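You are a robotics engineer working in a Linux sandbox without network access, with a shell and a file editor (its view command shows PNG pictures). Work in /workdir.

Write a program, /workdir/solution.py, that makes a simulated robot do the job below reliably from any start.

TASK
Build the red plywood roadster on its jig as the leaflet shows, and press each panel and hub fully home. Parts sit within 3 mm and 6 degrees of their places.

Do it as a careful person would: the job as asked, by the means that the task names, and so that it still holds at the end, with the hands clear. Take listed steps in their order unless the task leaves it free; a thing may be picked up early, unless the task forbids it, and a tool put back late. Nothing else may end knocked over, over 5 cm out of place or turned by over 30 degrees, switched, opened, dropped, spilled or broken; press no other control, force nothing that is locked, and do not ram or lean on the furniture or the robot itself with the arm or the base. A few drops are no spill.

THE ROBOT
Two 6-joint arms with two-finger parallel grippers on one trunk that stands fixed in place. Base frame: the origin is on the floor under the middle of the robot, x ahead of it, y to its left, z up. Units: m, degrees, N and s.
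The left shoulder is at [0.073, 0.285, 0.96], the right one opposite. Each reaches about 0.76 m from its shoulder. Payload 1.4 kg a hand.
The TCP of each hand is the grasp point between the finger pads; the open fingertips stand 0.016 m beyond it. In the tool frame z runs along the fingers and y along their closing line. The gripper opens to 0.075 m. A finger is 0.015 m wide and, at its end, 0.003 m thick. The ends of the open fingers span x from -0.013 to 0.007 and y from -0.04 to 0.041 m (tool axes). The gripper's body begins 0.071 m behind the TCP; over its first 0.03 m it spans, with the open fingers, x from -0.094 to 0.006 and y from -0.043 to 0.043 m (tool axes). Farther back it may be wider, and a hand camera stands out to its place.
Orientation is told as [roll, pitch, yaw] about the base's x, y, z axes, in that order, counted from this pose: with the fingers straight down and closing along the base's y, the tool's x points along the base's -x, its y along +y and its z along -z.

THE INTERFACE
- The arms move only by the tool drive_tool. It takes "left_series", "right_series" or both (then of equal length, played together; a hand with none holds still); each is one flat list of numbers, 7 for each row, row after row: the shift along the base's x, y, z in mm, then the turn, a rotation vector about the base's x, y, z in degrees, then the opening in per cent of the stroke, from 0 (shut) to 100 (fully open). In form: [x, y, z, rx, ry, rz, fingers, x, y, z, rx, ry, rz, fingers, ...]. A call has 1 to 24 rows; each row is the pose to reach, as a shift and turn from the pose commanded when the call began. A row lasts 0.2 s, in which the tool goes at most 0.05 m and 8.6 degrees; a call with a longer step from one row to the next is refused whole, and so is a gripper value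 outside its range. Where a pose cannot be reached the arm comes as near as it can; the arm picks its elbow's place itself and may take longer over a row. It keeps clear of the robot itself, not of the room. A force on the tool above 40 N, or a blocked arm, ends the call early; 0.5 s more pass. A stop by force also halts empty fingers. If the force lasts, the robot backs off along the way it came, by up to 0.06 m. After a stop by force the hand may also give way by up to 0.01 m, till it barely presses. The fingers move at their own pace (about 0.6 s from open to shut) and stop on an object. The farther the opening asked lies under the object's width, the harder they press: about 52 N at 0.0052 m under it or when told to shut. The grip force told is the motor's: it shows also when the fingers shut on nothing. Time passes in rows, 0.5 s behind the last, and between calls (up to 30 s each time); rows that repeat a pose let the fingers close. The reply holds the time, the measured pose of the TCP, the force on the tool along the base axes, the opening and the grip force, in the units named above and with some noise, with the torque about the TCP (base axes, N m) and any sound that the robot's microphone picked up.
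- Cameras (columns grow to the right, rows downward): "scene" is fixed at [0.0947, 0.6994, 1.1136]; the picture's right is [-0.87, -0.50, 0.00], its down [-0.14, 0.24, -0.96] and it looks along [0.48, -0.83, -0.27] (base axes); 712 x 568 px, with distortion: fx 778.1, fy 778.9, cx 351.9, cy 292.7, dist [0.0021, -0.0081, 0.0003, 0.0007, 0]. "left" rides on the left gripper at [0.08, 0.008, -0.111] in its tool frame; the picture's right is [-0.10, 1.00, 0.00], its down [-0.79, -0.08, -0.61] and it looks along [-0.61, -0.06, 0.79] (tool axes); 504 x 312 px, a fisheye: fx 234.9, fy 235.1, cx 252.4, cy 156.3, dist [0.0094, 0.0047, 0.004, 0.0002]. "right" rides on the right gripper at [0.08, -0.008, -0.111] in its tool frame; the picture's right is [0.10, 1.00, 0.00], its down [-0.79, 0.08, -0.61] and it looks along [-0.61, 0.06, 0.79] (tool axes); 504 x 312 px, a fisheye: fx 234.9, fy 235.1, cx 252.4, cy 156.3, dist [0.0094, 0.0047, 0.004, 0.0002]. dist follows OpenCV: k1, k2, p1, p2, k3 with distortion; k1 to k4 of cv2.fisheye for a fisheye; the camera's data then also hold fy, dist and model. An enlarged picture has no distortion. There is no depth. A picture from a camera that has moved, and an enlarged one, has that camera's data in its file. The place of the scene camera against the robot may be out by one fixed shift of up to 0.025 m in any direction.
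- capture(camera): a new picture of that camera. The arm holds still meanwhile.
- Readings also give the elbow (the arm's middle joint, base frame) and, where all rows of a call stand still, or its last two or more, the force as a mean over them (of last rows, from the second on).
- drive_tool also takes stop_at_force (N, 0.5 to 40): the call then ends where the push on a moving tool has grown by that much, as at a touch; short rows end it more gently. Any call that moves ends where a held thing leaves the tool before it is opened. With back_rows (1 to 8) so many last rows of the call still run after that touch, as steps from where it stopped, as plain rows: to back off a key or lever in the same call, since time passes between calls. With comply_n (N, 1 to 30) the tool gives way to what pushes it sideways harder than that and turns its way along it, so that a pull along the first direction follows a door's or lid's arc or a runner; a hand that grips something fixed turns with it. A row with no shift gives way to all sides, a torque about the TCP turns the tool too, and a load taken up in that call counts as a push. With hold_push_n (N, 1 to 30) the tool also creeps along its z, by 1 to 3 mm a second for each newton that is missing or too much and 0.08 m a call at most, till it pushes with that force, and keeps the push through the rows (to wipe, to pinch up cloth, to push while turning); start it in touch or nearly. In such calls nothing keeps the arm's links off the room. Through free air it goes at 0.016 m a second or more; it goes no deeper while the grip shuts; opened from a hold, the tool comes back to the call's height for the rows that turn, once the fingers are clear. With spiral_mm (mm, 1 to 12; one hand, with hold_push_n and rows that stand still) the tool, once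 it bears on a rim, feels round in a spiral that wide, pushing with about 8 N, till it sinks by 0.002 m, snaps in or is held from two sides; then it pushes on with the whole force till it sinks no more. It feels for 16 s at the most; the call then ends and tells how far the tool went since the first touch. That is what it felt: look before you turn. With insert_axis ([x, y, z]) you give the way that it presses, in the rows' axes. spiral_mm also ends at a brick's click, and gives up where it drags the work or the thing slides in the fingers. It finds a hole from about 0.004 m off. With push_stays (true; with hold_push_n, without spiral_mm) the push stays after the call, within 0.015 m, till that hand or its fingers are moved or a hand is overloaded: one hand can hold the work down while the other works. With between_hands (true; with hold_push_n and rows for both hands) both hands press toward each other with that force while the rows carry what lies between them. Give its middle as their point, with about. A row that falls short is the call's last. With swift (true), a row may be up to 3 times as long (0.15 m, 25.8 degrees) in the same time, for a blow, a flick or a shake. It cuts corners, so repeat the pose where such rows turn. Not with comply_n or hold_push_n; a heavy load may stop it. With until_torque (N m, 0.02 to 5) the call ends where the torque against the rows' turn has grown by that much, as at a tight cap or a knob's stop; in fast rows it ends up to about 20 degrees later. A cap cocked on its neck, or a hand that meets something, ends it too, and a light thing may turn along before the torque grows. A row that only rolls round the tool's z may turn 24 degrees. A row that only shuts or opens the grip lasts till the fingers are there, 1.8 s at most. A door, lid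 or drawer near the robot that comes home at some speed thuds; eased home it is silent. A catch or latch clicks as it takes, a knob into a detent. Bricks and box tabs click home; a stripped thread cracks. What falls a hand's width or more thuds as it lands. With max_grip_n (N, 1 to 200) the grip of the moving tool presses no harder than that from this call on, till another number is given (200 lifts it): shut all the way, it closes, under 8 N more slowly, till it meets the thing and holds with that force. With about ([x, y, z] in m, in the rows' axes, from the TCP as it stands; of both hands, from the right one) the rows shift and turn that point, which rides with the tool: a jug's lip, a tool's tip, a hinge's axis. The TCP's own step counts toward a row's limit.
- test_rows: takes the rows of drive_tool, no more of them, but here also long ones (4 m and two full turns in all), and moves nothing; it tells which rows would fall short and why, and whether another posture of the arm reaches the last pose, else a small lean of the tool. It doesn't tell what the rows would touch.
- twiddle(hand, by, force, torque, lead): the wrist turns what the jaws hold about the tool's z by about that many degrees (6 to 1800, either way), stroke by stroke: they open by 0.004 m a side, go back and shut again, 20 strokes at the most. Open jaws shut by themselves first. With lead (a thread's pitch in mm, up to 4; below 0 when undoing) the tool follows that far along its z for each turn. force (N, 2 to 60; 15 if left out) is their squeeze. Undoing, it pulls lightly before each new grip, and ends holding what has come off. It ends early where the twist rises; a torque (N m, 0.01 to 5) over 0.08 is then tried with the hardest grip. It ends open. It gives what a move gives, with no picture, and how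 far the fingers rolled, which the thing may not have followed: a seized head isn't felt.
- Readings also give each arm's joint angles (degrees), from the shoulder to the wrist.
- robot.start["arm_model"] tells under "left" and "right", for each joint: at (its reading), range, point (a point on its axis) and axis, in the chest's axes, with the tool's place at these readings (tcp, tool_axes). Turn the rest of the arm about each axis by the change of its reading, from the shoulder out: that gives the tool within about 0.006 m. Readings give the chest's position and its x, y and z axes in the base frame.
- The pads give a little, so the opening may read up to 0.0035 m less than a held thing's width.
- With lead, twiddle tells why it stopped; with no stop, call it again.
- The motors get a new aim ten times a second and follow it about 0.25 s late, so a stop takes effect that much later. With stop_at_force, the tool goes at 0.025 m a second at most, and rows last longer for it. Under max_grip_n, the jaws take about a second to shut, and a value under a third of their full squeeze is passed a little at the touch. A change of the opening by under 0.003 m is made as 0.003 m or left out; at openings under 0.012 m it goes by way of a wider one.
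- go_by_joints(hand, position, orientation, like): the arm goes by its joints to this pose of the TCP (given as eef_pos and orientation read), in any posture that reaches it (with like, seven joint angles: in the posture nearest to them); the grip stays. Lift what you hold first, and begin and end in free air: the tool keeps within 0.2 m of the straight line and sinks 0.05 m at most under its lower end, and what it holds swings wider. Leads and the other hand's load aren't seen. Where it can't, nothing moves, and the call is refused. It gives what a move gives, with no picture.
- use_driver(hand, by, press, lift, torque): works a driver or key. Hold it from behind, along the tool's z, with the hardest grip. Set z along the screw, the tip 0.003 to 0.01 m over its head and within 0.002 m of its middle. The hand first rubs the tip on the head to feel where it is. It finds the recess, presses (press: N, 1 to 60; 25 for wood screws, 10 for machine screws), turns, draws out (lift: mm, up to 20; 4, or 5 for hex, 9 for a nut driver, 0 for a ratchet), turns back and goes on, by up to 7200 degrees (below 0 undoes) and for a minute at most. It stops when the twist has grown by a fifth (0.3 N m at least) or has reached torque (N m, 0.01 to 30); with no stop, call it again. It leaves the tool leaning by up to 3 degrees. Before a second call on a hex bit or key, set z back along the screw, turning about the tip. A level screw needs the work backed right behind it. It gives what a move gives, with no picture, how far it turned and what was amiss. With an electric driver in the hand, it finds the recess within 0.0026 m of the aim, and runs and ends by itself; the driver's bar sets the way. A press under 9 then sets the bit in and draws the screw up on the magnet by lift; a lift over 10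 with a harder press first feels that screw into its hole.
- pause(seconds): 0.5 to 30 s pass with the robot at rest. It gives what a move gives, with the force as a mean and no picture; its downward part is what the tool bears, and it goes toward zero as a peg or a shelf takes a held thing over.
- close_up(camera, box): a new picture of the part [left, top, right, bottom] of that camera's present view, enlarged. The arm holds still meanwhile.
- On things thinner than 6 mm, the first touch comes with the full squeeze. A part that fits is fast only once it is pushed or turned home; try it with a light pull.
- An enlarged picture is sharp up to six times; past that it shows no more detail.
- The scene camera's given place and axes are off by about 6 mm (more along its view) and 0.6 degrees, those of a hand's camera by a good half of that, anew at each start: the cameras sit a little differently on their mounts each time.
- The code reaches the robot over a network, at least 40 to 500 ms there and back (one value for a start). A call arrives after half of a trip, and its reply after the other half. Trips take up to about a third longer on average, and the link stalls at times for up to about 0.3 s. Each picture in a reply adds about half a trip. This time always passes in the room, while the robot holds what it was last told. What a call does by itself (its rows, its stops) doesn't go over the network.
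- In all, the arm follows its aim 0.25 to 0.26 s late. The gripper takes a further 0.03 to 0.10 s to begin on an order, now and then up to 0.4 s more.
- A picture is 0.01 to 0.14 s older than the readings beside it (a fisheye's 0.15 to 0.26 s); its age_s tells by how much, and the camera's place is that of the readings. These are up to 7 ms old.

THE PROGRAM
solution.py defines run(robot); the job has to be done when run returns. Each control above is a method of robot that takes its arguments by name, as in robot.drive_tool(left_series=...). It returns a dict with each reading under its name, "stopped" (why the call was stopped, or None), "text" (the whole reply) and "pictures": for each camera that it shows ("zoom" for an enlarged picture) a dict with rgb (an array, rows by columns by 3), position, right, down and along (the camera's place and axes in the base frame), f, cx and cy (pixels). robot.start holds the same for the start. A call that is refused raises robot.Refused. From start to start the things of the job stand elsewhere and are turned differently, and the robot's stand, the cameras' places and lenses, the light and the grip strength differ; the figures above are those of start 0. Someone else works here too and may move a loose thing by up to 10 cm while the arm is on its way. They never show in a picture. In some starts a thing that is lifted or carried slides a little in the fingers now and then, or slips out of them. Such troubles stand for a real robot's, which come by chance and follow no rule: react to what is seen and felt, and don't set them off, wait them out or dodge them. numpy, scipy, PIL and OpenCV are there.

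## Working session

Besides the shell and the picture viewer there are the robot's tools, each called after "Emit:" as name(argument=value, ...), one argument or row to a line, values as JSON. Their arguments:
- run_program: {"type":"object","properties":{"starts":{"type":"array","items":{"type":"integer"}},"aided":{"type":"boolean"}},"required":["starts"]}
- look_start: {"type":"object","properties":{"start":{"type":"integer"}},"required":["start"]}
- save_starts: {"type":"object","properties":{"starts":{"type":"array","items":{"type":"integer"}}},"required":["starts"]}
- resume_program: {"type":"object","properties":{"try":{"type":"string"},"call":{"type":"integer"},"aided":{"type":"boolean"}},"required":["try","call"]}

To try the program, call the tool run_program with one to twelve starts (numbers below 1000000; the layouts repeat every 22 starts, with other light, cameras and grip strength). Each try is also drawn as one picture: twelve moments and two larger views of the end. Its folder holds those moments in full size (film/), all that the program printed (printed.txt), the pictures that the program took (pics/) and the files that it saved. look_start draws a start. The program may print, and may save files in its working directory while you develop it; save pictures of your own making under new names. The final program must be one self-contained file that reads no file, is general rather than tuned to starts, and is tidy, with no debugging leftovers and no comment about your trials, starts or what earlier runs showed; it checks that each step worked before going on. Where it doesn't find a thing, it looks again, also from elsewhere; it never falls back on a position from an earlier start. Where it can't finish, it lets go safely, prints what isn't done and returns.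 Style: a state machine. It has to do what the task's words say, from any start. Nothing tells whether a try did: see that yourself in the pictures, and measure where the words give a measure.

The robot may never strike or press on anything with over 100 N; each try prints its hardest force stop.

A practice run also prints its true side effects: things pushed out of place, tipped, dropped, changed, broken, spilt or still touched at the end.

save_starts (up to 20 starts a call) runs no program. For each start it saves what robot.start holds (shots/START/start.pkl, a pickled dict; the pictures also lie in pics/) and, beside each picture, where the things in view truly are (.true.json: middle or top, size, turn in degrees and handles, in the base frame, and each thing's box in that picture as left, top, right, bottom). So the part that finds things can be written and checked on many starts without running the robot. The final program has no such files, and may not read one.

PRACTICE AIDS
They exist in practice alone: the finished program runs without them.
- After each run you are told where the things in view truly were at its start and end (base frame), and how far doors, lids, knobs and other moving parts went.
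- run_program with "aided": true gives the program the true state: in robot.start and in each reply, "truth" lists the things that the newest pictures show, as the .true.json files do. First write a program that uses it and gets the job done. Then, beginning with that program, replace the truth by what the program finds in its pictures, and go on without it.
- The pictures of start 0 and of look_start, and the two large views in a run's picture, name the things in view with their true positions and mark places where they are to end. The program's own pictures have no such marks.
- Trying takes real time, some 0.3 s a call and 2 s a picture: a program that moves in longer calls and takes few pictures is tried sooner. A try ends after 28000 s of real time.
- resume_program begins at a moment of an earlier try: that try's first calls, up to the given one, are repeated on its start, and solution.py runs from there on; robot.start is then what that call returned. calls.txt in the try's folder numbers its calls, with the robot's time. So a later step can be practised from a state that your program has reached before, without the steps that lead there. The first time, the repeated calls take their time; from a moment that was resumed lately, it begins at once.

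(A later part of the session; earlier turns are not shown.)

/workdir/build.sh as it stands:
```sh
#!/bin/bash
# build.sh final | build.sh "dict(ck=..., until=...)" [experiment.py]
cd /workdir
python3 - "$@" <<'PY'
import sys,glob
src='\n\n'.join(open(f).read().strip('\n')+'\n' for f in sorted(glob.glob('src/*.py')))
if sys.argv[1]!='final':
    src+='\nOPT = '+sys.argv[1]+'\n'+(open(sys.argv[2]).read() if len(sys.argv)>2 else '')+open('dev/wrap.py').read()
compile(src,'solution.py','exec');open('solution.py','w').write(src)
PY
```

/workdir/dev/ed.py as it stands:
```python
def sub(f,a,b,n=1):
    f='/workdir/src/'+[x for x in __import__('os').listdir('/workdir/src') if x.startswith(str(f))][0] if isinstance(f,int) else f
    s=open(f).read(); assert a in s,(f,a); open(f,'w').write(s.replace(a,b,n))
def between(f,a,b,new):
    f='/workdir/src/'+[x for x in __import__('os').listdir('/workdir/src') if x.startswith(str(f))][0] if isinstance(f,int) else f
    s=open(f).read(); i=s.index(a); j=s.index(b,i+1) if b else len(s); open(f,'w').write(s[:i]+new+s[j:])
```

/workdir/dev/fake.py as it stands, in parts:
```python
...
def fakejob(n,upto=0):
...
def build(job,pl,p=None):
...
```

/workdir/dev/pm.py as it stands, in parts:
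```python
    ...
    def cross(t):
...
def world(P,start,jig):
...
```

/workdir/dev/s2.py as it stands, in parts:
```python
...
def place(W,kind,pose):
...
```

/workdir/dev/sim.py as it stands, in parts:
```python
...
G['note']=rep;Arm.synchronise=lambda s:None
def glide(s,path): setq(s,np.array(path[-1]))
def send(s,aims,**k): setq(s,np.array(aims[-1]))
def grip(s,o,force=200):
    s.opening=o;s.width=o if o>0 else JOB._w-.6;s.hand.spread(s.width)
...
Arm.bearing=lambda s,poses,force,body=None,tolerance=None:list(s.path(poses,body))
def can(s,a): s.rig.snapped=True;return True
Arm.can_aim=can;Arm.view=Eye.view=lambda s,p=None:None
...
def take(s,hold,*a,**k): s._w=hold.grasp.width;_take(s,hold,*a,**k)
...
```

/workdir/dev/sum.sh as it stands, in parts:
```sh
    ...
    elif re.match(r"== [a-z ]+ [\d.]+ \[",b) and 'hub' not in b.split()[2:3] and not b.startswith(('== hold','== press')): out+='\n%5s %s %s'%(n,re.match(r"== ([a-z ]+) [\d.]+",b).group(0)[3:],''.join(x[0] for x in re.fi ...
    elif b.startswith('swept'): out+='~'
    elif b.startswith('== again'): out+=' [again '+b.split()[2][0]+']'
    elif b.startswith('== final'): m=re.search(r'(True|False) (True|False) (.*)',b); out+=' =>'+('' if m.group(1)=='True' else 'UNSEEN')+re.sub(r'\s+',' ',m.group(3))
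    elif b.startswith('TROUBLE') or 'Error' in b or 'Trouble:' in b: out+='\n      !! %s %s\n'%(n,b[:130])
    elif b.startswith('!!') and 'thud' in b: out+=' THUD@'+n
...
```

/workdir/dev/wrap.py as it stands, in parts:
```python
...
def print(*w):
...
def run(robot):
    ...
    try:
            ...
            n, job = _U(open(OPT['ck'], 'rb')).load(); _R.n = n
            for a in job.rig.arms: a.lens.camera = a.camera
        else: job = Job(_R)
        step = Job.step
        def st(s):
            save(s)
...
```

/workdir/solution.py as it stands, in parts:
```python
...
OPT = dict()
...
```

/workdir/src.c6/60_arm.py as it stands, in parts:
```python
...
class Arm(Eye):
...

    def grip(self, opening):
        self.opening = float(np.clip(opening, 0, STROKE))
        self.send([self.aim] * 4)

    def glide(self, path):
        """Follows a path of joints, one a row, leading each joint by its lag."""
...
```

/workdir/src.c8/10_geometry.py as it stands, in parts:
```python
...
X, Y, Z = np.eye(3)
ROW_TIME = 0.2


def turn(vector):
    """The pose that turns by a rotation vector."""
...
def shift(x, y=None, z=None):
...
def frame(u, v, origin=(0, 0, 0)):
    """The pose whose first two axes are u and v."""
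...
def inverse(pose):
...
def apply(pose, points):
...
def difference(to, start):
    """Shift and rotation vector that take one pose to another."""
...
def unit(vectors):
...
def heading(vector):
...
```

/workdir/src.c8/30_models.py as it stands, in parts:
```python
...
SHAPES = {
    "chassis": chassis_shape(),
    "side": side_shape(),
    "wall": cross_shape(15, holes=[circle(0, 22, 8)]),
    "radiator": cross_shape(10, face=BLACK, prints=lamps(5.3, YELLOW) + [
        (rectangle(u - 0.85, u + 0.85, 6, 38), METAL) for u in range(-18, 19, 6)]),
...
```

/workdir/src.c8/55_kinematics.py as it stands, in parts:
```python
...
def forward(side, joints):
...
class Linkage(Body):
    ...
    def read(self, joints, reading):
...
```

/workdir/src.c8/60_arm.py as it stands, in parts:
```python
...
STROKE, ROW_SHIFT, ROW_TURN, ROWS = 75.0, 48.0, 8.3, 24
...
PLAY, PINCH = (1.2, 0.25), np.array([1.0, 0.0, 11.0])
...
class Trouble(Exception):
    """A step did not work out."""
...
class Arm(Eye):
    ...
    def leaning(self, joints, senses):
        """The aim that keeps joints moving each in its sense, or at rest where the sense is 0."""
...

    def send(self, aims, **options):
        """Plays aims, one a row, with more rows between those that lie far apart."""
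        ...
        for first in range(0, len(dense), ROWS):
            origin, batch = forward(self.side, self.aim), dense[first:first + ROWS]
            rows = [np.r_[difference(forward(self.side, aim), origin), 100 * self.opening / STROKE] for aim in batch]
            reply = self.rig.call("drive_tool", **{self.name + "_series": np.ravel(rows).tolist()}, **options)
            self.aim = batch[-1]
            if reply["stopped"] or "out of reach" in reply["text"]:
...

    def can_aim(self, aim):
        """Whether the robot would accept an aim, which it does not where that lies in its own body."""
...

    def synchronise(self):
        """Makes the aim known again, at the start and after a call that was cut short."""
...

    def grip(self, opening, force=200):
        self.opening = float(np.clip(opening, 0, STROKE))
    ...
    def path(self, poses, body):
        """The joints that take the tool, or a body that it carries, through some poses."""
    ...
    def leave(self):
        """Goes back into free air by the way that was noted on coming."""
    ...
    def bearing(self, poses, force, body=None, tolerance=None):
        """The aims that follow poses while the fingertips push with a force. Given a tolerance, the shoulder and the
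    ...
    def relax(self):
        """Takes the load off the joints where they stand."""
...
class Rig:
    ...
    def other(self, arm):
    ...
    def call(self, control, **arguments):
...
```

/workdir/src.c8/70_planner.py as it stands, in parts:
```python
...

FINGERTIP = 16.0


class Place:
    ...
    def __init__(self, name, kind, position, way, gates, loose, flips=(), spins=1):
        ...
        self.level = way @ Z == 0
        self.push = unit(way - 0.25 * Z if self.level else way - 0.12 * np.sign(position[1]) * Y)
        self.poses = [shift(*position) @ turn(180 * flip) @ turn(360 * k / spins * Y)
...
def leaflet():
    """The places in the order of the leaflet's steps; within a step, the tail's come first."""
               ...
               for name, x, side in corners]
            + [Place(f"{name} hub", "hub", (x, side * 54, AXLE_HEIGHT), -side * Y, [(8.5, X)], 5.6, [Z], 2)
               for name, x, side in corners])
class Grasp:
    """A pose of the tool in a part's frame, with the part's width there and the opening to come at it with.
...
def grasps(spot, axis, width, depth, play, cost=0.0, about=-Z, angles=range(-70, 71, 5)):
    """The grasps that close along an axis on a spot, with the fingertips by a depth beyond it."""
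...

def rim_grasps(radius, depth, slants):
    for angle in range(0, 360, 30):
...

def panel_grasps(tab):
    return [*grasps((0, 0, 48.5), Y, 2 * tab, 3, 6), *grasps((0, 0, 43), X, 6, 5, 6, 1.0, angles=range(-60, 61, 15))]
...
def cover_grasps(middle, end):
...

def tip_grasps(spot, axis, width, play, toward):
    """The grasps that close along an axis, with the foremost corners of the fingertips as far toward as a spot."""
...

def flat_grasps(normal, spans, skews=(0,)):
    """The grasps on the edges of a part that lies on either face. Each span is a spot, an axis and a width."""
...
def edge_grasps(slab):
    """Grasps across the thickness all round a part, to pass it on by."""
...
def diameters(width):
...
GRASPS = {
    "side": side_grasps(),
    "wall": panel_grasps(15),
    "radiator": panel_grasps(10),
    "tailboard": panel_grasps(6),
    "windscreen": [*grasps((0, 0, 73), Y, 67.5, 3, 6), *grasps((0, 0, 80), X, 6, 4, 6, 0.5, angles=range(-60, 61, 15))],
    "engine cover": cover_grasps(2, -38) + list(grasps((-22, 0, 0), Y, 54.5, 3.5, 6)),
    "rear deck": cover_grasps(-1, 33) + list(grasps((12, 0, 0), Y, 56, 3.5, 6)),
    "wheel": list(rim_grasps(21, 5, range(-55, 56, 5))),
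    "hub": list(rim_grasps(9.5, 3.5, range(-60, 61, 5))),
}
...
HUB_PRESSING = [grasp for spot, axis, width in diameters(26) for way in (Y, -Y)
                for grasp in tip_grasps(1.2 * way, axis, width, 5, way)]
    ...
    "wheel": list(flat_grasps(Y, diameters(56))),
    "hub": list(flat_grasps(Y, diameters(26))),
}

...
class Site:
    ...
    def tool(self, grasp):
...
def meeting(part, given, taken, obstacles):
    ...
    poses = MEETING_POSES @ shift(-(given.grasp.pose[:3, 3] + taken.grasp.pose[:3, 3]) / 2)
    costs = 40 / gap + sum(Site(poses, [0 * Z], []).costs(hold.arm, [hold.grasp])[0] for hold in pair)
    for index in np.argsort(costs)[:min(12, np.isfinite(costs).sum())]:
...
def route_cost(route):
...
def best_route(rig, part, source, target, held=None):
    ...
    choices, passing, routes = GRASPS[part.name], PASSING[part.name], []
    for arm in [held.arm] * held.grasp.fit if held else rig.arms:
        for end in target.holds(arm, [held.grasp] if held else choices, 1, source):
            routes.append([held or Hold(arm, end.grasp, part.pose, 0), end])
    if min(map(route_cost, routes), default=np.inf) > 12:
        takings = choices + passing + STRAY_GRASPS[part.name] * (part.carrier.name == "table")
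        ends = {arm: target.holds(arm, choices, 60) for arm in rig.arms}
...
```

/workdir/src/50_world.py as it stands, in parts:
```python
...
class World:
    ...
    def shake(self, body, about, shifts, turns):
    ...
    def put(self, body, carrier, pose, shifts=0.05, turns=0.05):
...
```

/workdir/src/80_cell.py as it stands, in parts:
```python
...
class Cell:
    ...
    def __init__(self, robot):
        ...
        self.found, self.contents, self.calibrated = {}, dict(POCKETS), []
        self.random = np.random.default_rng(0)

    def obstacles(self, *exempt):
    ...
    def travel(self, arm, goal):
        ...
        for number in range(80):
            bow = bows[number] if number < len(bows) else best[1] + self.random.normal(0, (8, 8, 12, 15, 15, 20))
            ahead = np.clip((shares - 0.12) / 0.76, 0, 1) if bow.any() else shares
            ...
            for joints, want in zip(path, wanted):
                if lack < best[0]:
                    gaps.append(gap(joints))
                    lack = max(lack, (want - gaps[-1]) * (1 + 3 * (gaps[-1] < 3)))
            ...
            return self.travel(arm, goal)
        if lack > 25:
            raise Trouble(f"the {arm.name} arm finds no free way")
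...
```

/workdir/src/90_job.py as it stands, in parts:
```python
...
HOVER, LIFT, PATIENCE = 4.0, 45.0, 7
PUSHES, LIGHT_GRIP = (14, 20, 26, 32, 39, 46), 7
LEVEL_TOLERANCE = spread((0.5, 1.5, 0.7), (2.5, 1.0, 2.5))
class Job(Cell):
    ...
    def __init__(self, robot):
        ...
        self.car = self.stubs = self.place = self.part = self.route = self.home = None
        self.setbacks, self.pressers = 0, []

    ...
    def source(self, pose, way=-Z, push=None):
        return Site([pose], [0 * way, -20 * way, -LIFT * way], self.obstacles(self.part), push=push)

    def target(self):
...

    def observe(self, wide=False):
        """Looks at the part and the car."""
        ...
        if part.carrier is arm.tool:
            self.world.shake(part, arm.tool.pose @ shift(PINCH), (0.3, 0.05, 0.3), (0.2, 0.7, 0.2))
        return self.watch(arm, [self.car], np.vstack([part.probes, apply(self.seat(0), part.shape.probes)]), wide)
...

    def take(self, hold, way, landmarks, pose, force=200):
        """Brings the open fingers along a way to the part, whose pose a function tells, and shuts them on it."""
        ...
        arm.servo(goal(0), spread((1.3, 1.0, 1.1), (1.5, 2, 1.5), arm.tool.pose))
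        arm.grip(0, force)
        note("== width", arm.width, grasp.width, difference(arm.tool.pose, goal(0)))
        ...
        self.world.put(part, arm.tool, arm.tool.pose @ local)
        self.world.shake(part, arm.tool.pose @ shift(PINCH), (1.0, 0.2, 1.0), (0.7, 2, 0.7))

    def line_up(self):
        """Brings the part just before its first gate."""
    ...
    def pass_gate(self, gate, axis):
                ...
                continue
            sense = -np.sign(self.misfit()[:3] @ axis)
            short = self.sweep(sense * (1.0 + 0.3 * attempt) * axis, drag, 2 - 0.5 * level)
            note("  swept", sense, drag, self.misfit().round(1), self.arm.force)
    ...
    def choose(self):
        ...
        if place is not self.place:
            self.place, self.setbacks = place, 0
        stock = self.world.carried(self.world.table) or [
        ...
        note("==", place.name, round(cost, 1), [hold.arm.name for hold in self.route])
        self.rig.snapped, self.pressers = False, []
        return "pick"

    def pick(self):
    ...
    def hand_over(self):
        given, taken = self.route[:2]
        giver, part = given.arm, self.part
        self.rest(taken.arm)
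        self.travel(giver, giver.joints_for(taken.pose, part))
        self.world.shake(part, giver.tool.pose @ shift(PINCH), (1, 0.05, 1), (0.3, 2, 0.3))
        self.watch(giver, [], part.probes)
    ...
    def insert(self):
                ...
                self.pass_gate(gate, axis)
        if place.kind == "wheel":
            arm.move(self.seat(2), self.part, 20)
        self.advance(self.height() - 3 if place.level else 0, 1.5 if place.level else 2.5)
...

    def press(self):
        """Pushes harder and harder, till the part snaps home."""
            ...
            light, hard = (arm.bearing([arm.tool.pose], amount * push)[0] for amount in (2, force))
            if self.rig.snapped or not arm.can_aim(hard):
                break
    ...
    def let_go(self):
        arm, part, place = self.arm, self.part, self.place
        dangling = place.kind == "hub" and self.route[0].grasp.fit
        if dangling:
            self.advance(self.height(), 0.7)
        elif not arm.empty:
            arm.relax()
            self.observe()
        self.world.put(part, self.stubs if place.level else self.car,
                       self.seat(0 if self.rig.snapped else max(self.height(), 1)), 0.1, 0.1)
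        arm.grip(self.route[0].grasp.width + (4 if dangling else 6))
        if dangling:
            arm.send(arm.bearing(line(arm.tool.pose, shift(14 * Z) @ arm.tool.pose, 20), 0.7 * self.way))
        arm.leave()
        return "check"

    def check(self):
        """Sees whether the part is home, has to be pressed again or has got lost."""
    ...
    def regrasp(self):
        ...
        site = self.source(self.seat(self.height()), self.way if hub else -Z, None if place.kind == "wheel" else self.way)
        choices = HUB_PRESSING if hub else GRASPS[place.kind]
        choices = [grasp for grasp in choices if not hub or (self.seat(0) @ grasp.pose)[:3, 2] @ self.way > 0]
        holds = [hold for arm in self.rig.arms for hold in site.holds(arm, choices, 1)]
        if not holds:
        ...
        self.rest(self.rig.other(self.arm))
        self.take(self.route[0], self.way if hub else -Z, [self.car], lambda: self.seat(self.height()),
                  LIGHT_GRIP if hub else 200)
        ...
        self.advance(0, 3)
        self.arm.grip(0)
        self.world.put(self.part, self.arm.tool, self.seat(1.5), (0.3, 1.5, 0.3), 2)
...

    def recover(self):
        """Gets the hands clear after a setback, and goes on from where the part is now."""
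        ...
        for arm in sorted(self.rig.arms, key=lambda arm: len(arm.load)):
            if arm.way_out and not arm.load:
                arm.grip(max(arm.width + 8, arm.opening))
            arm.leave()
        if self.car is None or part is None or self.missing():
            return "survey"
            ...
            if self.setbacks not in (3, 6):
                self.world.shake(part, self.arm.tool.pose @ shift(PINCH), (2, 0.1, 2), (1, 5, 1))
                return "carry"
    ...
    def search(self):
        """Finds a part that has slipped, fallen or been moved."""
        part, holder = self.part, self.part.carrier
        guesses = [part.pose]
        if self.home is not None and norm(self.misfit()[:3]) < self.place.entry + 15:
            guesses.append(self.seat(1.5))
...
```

```bash
cd /workdir
cd dev; cat > /tmp/e1.py <<'E'
from ed import *
# ---- planner
sub(70,"unit(way - 0.25 * Z if","unit(way - 0.15 * Z if")
sub(70,"[(8.5, X)], 5.6, [Z], 2)","[(8.5, X)], 0, [Z], 2)")
between(70,"def tip_grasps","def flat_grasps",'''def tip_grasps(spot, axis, width, play, toward, most=70):
    """The grasps that close along an axis, with the foremost corners of the fingertips as far toward as a spot."""
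    for lean, sign in itertools.product(range(-most, most + 1, 10), (1, -1)):
        pose = frame(np.cross(sign * axis, apply(turn(lean * axis), toward)), sign * axis, spot)
        yield Grasp(pose @ shift(-TIP_CORNERS[np.argmax(apply(pose, TIP_CORNERS) @ toward)]), width, play, 0)


def pocket_grasps(hub):
    """The grasps across the level diameter of a hub in its rack, as it stands or after it has been spun there."""
    up = hub.pose[2, :3]
    upright = turn(heading(up[[2, 0]]) * Y)
    for way, tilt in itertools.product((Y, -Y), (5, 10, 15, 20)):
        pose = turn(tilt * np.cross(way, Z)) @ frame(way, np.cross(way, Z))
        corners = apply(pose, TIP_CORNERS)
        pose = upright @ shift((1.6 - (corners @ way).max()) * way - (3.3 + corners[:, 2].min()) * Z) @ pose
        yield Grasp(pose, 26, 4, (tilt / 20) ** 2)
        for spin in (*range(-45, -5, 5), *range(10, 50, 5)):
            yield Grasp(turn(spin * Y) @ pose, 26, 4, (tilt / 20) ** 2 + SPIN_COST, pose)


''')
sub(70,"FINGERTIP = 16.0\n","FINGERTIP, SPIN_COST = 16.0, 2.0\nTIP_CORNERS = np.array([(5.5, 0, FINGERTIP), (7, 0, FINGERTIP - 1.5), (-4, 0, FINGERTIP), (-7, 0, FINGERTIP - 1.5)])\n")
sub(70,'cover_grasps(2, -38) + list(grasps((-22, 0, 0), Y, 54.5, 3.5, 6)),','cover_grasps(-6, -38),')
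between(70,'    "hub": list(rim_grasps','SKEWS = ','''    "hub": [grasp for _, axis, width in diameters(26) for way in (Y, -Y)
            for grasp in tip_grasps(1.6 * way, axis, width, 4, way, 80)],
}
PRESSING = {"engine cover": list(grasps((-22, 0, 0), Y, 54.5, 3.5, 6))}
PASSING = {kind: list(edge_grasps(SHAPES[kind].slabs[0])) for kind in GRASPS}
PASSING.update(wheel=GRASPS["wheel"][::9], hub=list(rim_grasps(9.5, 3.5, range(-40, 41, 10), False)))
''')
between(70,"def rim_grasps","def panel_grasps",'''def rim_grasps(radius, depth, slants, fit=True):
    for angle, slant in itertools.product(range(0, 360, 30), slants):
        out = apply(turn(angle * Y), Z)
        for grasp in grasps(radius * out, Y, 6, depth, 6, about=-out, angles=[slant]):
            yield Grasp(grasp.pose, 6, 6, abs(slant) / 60, fit=fit)


''')
sub(70,'''    "hub": list(flat_grasps(Y, diameters(26))),\n''','')
sub(70,'STRAY_GRASPS[part.name] * (part','STRAY_GRASPS.get(part.name, []) * (part')
sub(70,'''    for arm in [held.arm] * held.grasp.fit if held else rig.arms:
        for end in target.holds(arm, [held.grasp] if held else choices, 1, source):''','''    racked = part.name == "hub" and part.carrier.name == "wheel rack"
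    direct = [held.grasp] if held else list(pocket_grasps(part)) if racked else choices
    for arm in [held.arm] * held.grasp.fit if held else rig.arms:
        for end in target.holds(arm, direct, 1, source):''')
sub(70,"takings = choices + passing +","takings = choices * (not racked) + passing +")
sub(70,"    costs = 40 / gap + sum(Site","    costs = 40 / gap + 0.3 * RANDOM.random(len(poses)) + sum(Site")
sub(10,"ROW_TIME = 0.2\n","ROW_TIME = 0.2\nRANDOM = np.random.default_rng(0)\n")
sub(80,"        self.random = np.random.default_rng(0)\n","")
sub(80,"self.random.normal","RANDOM.normal")
# ---- arm
between(60,"    def can_aim","    def synchronise",'''    def can_aim(self, aims):
        """Whether the robot would accept some aims, which it does not where they lie in its own body."""
        if not self.in_step:
            self.synchronise()
        rows = self.rows(aims[::-1 - len(aims) // ROWS][::-1])
        return "every row is in reach" in self.rig.call("test_rows", **rows)["text"]

''')
between(60,"            origin, batch = forward","            self.aim = batch[-1]",'''            batch = dense[first:first + ROWS]
            reply = self.rig.call("drive_tool", **self.rows(batch), **options)
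''')
sub(60,"    def send(self, aims, **options):",'''    def rows(self, aims):
        origin = forward(self.side, self.aim)
        rows = [np.r_[difference(forward(self.side, aim), origin), 100 * self.opening / STROKE] for aim in aims]
        return {self.name + "_series": np.ravel(rows).tolist()}

    def send(self, aims, **options):''')
sub(80,'''            if lack < best[0]:
                best = lack''','''            if lack < min(best[0], 25) and not arm.can_aim(arm.leaning(path[1:], np.sign(np.diff(path, axis=0)))):
                lack += 25
            if lack < best[0]:
                best = lack''')
sub(80,"if lack > 25:","if lack >= 25:")
# ---- job
sub(90,"PUSHES, LIGHT_GRIP = (14, 20, 26, 32, 39, 46), 7","PUSHES = (14, 20, 26, 32, 39, 46)")
sub(90,"self.setbacks, self.pressers = 0, []","self.setbacks, self.shuffles, self.pressers = 0, 0, []")
sub(90,'''self.obstacles(self.part),
                    0 if self.place.kind == "hub" else 3, None if self.place.level else self.way)''','''self.obstacles(self.part), 3,
                    None if self.place.kind == "wheel" else self.way)''')
sub(90,"def take(self, hold, way, landmarks, pose, force=200):","def take(self, hold, way, landmarks, pose):")
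sub(90,"arm.grip(0, force)","arm.grip(0)")
between(60,"    def grip(self","    def glide",'''    def grip(self, opening):
        self.opening = float(np.clip(opening, 0, STROKE))
        self.send([self.aim] * 4)

''')
sub(60,"def send(self, aims, **options):","def send(self, aims):")
sub(60,"**self.rows(batch), **options)","**self.rows(batch))")
sub(90,'''    def observe(self, wide=False):''','''    def unsettle(self, amount):
        """Allows for the part having slid in the fingers, by about so many mm."""
        self.world.shake(self.part, self.part.carrier.pose @ shift(PINCH), (amount, 0.1, amount),
                         amount * np.array([0.7, 2.3, 0.7]))

    def observe(self, wide=False):''')
sub(90,"self.world.shake(part, arm.tool.pose @ shift(PINCH), (0.3, 0.05, 0.3), (0.2, 0.7, 0.2))","self.unsettle(1 if wide else 0.3)")
sub(90,"self.world.shake(part, arm.tool.pose @ shift(PINCH), (1.0, 0.2, 1.0), (0.7, 2, 0.7))","self.unsettle(1)")
sub(90,"self.world.shake(part, giver.tool.pose @ shift(PINCH), (1, 0.05, 1), (0.3, 2, 0.3))","self.unsettle(1)")
sub(90,"self.world.shake(part, self.arm.tool.pose @ shift(PINCH), (2, 0.1, 2), (1, 5, 1))","self.unsettle(2)")
sub(90,'''            sense = -np.sign(self.misfit()[:3] @ axis)
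''','''            if level and self.height() < gate - 0.6 and attempt % 3 < 2:
                lift = -np.sign(self.misfit()[2]) * (-1) ** (attempt // 3)
                self.arm.send(self.arm.bearing([self.arm.tool.pose] * 4, 5 * self.way + (2 + attempt % 3) * lift * Z))
                self.arm.relax()
                note("  chamfer", lift, self.misfit().round(1), self.arm.force)
                continue
            sense = -np.sign(self.misfit()[:3] @ axis)
''')
sub(90,'''        self.rig.snapped, self.pressers = False, []
        return "pick"
''','''        self.rig.snapped, self.pressers, grasp = False, [], self.route[0].grasp
        return "spin" if place.kind == "hub" and grasp.approach is not grasp.pose else "pick"

    def shuffle(self):
        """Counts the moves that only serve to get another grasp, lest they go on for ever."""
        self.shuffles += 1
        if self.shuffles % 6 == 0:
            raise Trouble(f"no grasp on the {self.part.name} will do")

    def spin(self):
        """Turns a hub in its pocket, so that the arm will reach the car with a grasp across its level diameter."""
        self.shuffle()
        part, rack, grasp = self.part, self.part.carrier, self.route[0].grasp
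        spin = grasp.approach @ inverse(grasp.pose)
        start, end = self.source(part.pose), self.source(part.pose @ spin)
        holds = [hold for arm in self.rig.arms for hold in end.holds(arm, PASSING["hub"], 1, start)]
        if not holds:
            raise Trouble("the hub is out of reach")
        self.route = [min(holds, key=lambda hold: hold.cost)]
        arm = self.arm
        self.rest(self.rig.other(arm))
        self.take(self.route[0], -Z, [rack], lambda: part.pose)
        arm.move(part.pose @ spin, part, 45)
        self.world.put(part, rack, rack.pose @ shift(part.usual[:3, 3]) @ shift(-part.pose[:3, 3]) @ part.pose, 0.7, (1, 5, 1))
        arm.grip(self.route[0].grasp.opening)
        arm.leave()
        self.watch(arm, [rack], part.probes)
        note("== spun", difference(spin, np.eye(4))[4], difference(part.local, part.usual))
        return "choose"
''')
sub(90,"self.place, self.setbacks = place, 0","self.place, self.setbacks, self.shuffles = place, 0, 0")
sub(90,'''        given, taken = self.route[:2]
''','''        self.shuffle()
        given, taken = self.route[:2]
''')
between(90,'''        if place.kind == "wheel":
            arm.move''',"    def press(self)",'''        if place.level and self.height() > 2:
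            arm.move(self.seat(2), self.part, 20)
        self.advance(self.height() - 3 if place.level else 0, 1.5 if place.kind == "wheel" else 2.5)
        self.observe()
        note("  gate end", self.misfit().round(1), arm.force)
        if place.kind != "hub":
            arm.way_out = [LIFT * Z]
        central = abs(apply(self.route[0].grasp.pose, PINCH)[0]) < 45
        return "press" if central and place.kind != "wheel" else "let_go"

''')
sub(90,"arm.can_aim(hard)","arm.can_aim([hard])")
between(90,'''        dangling = place.kind''',"    def check(self)",'''        if not arm.empty:
            arm.relax()
            self.observe()
        self.world.put(part, self.stubs if place.level else self.car,
                       self.seat(0 if self.rig.snapped else max(self.height(), 1)), 0.1, 0.1)
        self.release(arm)
        return "check"

''')
sub(90,'''    def line_up(self):''','''    def release(self, arm):
        """Opens the fingers no wider than there is room for, and takes them away."""
        grasp = next((hold.grasp for hold in self.route or [] if hold.arm is arm), None)
        if grasp and arm.way_out:
            arm.grip(max(arm.opening, min(grasp.width + 6, grasp.opening)))
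        arm.leave()

    def line_up(self):''')
between(90,'''        choices = HUB_PRESSING''','''        holds = [hold''','''        choices = GRASPS[place.kind] + PRESSING.get(place.kind, [])
''')
between(90,'''        self.take(self.route[0], self.way if hub''',"    def recover",'''        self.take(self.route[0], self.way if hub else -Z, [self.car], lambda: self.seat(self.height()))
        self.observe()
        return "insert"

''')
sub(90,'''            if arm.way_out and not arm.load:
                arm.grip(max(arm.width + 8, arm.opening))
            arm.leave()
''','''            arm.leave() if arm.load else self.release(arm)
''')
sub(90,'''        part, holder = self.part, self.part.carrier
        guesses = [part.pose]
''','''        part, guesses = self.part, [self.part.pose]
        for arm in self.rig.arms:
            arm.grip(0)
            if not arm.empty and self.route and arm is self.arm:
                self.world.put(part, arm.tool, arm.tool.pose @ inverse(self.route[0].grasp.pose))
                self.unsettle(3)
                return "carry"
''')
sub('/workdir/dev/sim.py',"def grip(s,o,force=200):","def grip(s,o):")
sub('/workdir/dev/sim.py',"def can(s,a): s.rig.snapped=True;return True","def can(s,a): s.rig.snapped|=JOB.state=='press';return True")
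E
python3 /tmp/e1.py 2>&1 || PYTHONPATH=. python3 /tmp/e1.py; grep -n "def rows" ../src/*
```

```text
Traceback (most recent call last):
  File "/tmp/e1.py", line 1, in <module>
    from ed import *
ModuleNotFoundError: No module named 'ed'
../src/50_world.py:37:    def rows(self, body):
../src/60_arm.py:139:    def rows(self, aims):
```

```bash
cd /workdir/dev; cat > /tmp/e2.py <<'E'
from ed import *
between(90,"        spin = grasp.approach @ inverse(grasp.pose)\n","        holds = [hold for arm in self.rig.arms for hold in end",'''        spun = part.local @ grasp.approach @ inverse(grasp.pose)
        start, end = self.source(part.pose), self.source(rack.pose @ spun)
''')
between(90,"        arm.move(part.pose @ spin","        self.watch(arm, [rack]",'''        arm.move(rack.pose @ spun, part, 45)
        self.world.put(part, rack, rack.pose @ spun, 0.7, (1, 5, 1))
        self.release(arm)
''')
sub(90,'''        note("== spun", difference(spin, np.eye(4))[4], difference(part.local, part.usual))
''','''        note("spun", difference(spun, part.usual), difference(part.local, spun))
        part.usual = part.local
''')
E
export PYTHONPATH=/workdir/dev; python3 /tmp/e2.py; cat > t9.py <<'E'
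from fake import *
for n in map(int,sys.argv[1:]):
  job=fakejob(n,13);s='%2d '%n;t0=time.time()
  for k in range(13,17):
    job.choose();r=job.route;g=r[0].grasp
    sp=difference(g.approach@inverse(g.pose),np.eye(4))[4]
    T=r[-1].pose@r[-1].grasp.pose
    s+='| %-4s %4.1f sp%3.0f z%s '%(''.join(h.arm.name[0] for h in r),route_cost(r),sp,str(T[:3,2].round(1)).replace('0.','.').replace(' ',''))
    build(job,job.place,job.part)
  print(s,'%.0fs'%(time.time()-t0),flush=True)
E
(python3 t9.py 0 1 2 3 4 5 6 7 8 9 > /tmp/a.txt 2>&1 &  python3 t9.py 10 11 12 13 14 15 16 17 18 19 > /tmp/b.txt 2>&1; wait); cat /tmp/a.txt /tmp/b.txt
```

```text
Traceback (most recent call last):
  File "/workdir/dev/t9.py", line 1, in <module>
    from fake import *
  File "/workdir/dev/fake.py", line 1, in <module>
    from lib import *
  File "/workdir/dev/lib.py", line 4, in <module>
    from mont import mont
  File "/workdir/dev/mont.py", line 1, in <module>
    import sys,cv2,numpy as np,glob
ModuleNotFoundError: No module named 'cv2'
Traceback (most recent call last):
  File "/workdir/dev/t9.py", line 1, in <module>
    from fake import *
  File "/workdir/dev/fake.py", line 1, in <module>
    from lib import *
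  File "/workdir/dev/lib.py", line 4, in <module>
    from mont import mont
  File "/workdir/dev/mont.py", line 1, in <module>
    import sys,cv2,numpy as np,glob
ModuleNotFoundError: No module named 'cv2'
```

```bash
cd /workdir/dev; (python3 t9.py 0 1 2 3 4 5 6 7 8 9 > /tmp/a.txt 2>&1 &  python3 t9.py 10 11 12 13 14 15 16 17 18 19 > /tmp/b.txt 2>&1; wait); cat /tmp/a.txt /tmp/b.txt
```

```text
 0 | rr    9.7 sp-45 z[.7-.1-.7] | rr    9.2 sp 10 z[.2.1-1.] | rr    8.6 sp-20 z[.3-.1-.9] | rr    7.8 sp  0 z[..1-1.]  2s
 1 | ll   10.9 sp  0 z[-.-.3-.9] | rr   12.8 sp 45 z[.7.3-.7] | ll   11.0 sp  0 z[-.-.3-.9] | lrr  23.5 sp  0 z[.2.8-.6]  14s
 2 | rll  24.6 sp  0 z[.2-.3-.9] | rr   12.1 sp 45 z[.7.2-.7] | rll  24.0 sp  0 z[-.-.3-.9] | rll  23.4 sp  0 z[.5.2-.9]  19s
 3 | rr    8.6 sp-25 z[.4-.1-.9] | rr    6.7 sp  0 z[..1-1.] | rr    6.7 sp  0 z[-.-.1-1.] | rr    7.0 sp  0 z[..1-1.]  3s
 4 | ll   15.2 sp  0 z[-.-.3-.9] | rr   12.6 sp 45 z[.7.3-.7] | rll  24.7 sp  0 z[-.2-.3-.9] | lrr  22.9 sp  0 z[..8-.6]  19s
 5 | rr    9.1 sp-35 z[.6-.1-.8] | rr    8.7 sp 10 z[.2.1-1.] | rr    8.4 sp-15 z[.3-.1-1.] | rr    6.9 sp  0 z[-..1-1.]  3s
 6 | ll   17.4 sp 15 z[.2-.3-.9] | rr    9.9 sp 20 z[.3.1-.9] | rr    9.8 sp-40 z[.6-.1-.8] | rr    9.1 sp  0 z[..2-1.]  9s
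 7 | rll  23.2 sp  0 z[.5-.3-.8] | rr    9.9 sp 20 z[.3.1-.9] | rr    9.8 sp-40 z[.6-.1-.8] | rr    9.2 sp  0 z[..2-1.]  10s
 8 | rr    9.1 sp-35 z[.6-.1-.8] | rr    8.7 sp  0 z[-..3-1.] | rr    8.4 sp-15 z[.3-.1-1.] | rr    6.9 sp  0 z[-..1-1.]  3s
 9 | ll   10.2 sp-10 z[.2-.1-1.] | ll   11.7 sp-35 z[.6.1-.8] | rll  24.8 sp  0 z[-.2-.3-.9] | rll  24.6 sp  0 z[.5.3-.8]  17s
10 | rll  23.9 sp  0 z[.3-.8-.6] | rr   10.0 sp 10 z[.2.1-1.] | rr    9.2 sp-30 z[.5-.1-.9] | rr   10.4 sp  0 z[-..2-1.]  11s
11 | rr    9.1 sp-35 z[.6-.1-.8] | rr    7.2 sp  0 z[-..1-1.] | rr    8.5 sp-20 z[.3-.1-.9] | rr    8.1 sp  0 z[-..2-1.]  3s
12 | ll   14.9 sp 10 z[.2-.3-.9] | rr   10.1 sp 10 z[.2.1-1.] | rr    9.2 sp-30 z[.5-.1-.9] | rr   10.4 sp  0 z[-..2-1.]  11s
13 | ll    9.7 sp-10 z[.2-.1-1.] | ll   12.5 sp-40 z[.6.2-.8] | ll   11.1 sp  0 z[-.-.3-.9] | rll  24.7 sp  0 z[.5.3-.8]  14s
14 | ll    9.5 sp  0 z[.-.3-.9] | ll   11.0 sp 45 z[.7.1-.7] | rr   10.7 sp-45 z[.7-.1-.7] | rr   14.3 sp-20 z[-.3.2-.9]  8s
15 | ll   11.3 sp  0 z[-.-.3-.9] | rr   12.5 sp 45 z[.7.3-.7] | ll   12.5 sp  0 z[-.-.3-.9] | rll  23.1 sp  0 z[.5.2-.9]  18s
16 | rr    9.1 sp-35 z[.6-.1-.8] | rr    8.8 sp 10 z[.2.1-1.] | rr    8.5 sp-15 z[.3-.1-1.] | rr    7.0 sp  0 z[-..1-1.]  3s
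17 | ll    8.3 sp  0 z[-.-.2-1.] | rr   10.5 sp  0 z[..3-1.] | rr    9.8 sp-40 z[.6-.1-.8] | rr   14.1 sp-30 z[-.5.3-.8]  11s
18 | rll  24.6 sp  0 z[.5-.3-.8] | rr   10.1 sp 20 z[.3.1-.9] | rr   10.0 sp-40 z[.6-.1-.8] | rr    9.5 sp  0 z[..1-1.]  10s
19 | rr    9.9 sp-45 z[.7-.1-.7] | rr    9.0 sp 15 z[.3.1-1.] | rr    8.8 sp-20 z[.3-.1-.9] | rr    7.3 sp  0 z[-..1-1.]  1s
```

```bash
cd /workdir; python3 - <<'E'
s=open('dev/wrap.py').read()
s=s.replace("            for a in job.rig.arms: a.lens.camera = a.camera\n","""            for a in job.rig.arms: a.lens.camera = a.camera
            for p, q in zip(job.places, leaflet()): vars(p).update(vars(q))
            for k, v in OPT.get('set', {}).items(): setattr(job, k, v)
""")
open('dev/wrap.py','w').write(s)
s=open('dev/sum.sh').read()
s=s.replace("    elif b.startswith('swept'): out+='~'\n","    elif b.startswith('swept'): out+='~'\n    elif b.startswith('chamfer'): out+='^'\n    elif b.startswith('spun'): v=re.findall(r'\\[(.*?)\\]',b);out+=' spun%.0f%+.0f'%(float(v[0].split()[4]),float(v[1].split()[4]))\n")
open('dev/sum.sh','w').write(s)
E
./build.sh "dict(ck='/workdir/runs/034_start7/ck1001.pkl', set=dict(state='choose',shuffles=0))"
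```

```text
(no output)
```

Emit:
resume_program(
  try="034_start7",
  call=1001,
)

```text
start 7: the program ran to its end; ended at 2208 s after 643 calls; force stops 0; side effects: big hub on the floor; picture: runs/035_start7/film.png
truly, at the start (base frame, m): black road wheel middle [0.459, -0.204, 0.775], turned -90.0 degrees; black road wheel middle [0.458, -0.294, 0.775], turned -90.0 degrees; black road wheel middle [0.501, -0.204, 0.775], turned -90.0 degrees; black road wheel middle [0.5, -0.294, 0.775], turned -90.0 degrees; red body side middle [0.667, 0.244, 0.767], turned -177.0 degrees; red body side middle [0.709, 0.246, 0.767], turned -177.0 degrees; black radiator middle [0.434, 0.265, 0.775], turned -84.0 degrees; red tailboard middle [0.445, 0.166, 0.775], turned -84.0 degrees; pale cross wall middle [0.472, 0.27, 0.775], turned -84.0 degrees; pale cross wall middle [0.482, 0.17, 0.775], turned -84.0 degrees; big windscreen middle [0.522, 0.225, 0.791], turned -84.0 degrees; striped engine cover middle [0.601, -0.169, 0.757], turned -66.0 degrees; red rear deck middle [0.647, -0.345, 0.757], turned -68.0 degrees; pale hub middle [0.417, -0.159, 0.76], turned 90.0 degrees; pale hub middle [0.417, -0.219, 0.76], turned 90.0 degrees; pale hub middle [0.416, -0.279, 0.76], turned 90.0 degrees
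truly, at the end (base frame, m): black road wheel middle [0.63, 0.044, 0.773], turned -2.0 degrees; black road wheel middle [0.627, -0.05, 0.774], turned -2.0 degrees; black road wheel middle [0.486, -0.045, 0.773], turned 178.0 degrees; black road wheel middle [0.49, 0.05, 0.773], turned -2.0 degrees; red body side middle [0.564, -0.033, 0.786], turned -92.0 degrees; red body side middle [0.566, 0.033, 0.786], turned -92.0 degrees; black radiator middle [0.455, 0.004, 0.79], turned -92.0 degrees; red tailboard middle [0.661, -0.004, 0.79], turned -92.0 degrees; pale cross wall middle [0.522, 0.001, 0.79], turned -92.0 degrees; pale cross wall middle [0.604, -0.002, 0.79], turned -92.0 degrees; big windscreen middle [0.55, 0.0, 0.806], turned -92.0 degrees; striped engine cover middle [0.489, 0.002, 0.813], turned -92.0 degrees; red rear deck middle [0.634, -0.003, 0.813], turned -92.0 degrees; pale hub middle [0.418, -0.16, 0.76], turned -91.0 degrees; pale hub middle [0.417, -0.219, 0.76], turned 89.0 degrees; pale hub middle [0.63, 0.051, 0.774], turned -7.0 degrees
Setback in offer: the right arm cannot reach that far
Setback in offer: the right arm cannot reach that far
Setback in offer: the right arm cannot reach that far
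Setback in search: the hub is nowhere to be seen
Setback in search: the hub is nowhere to be seen
Setback in search: the hub is nowhere to be seen
Setback in search: the hub is nowhere to be seen
Setback in search: the hub is nowhere to be seen
Not done: rear right hub, front left hub, front right hub
calls 1644 real 1659 sim 2207.9
```

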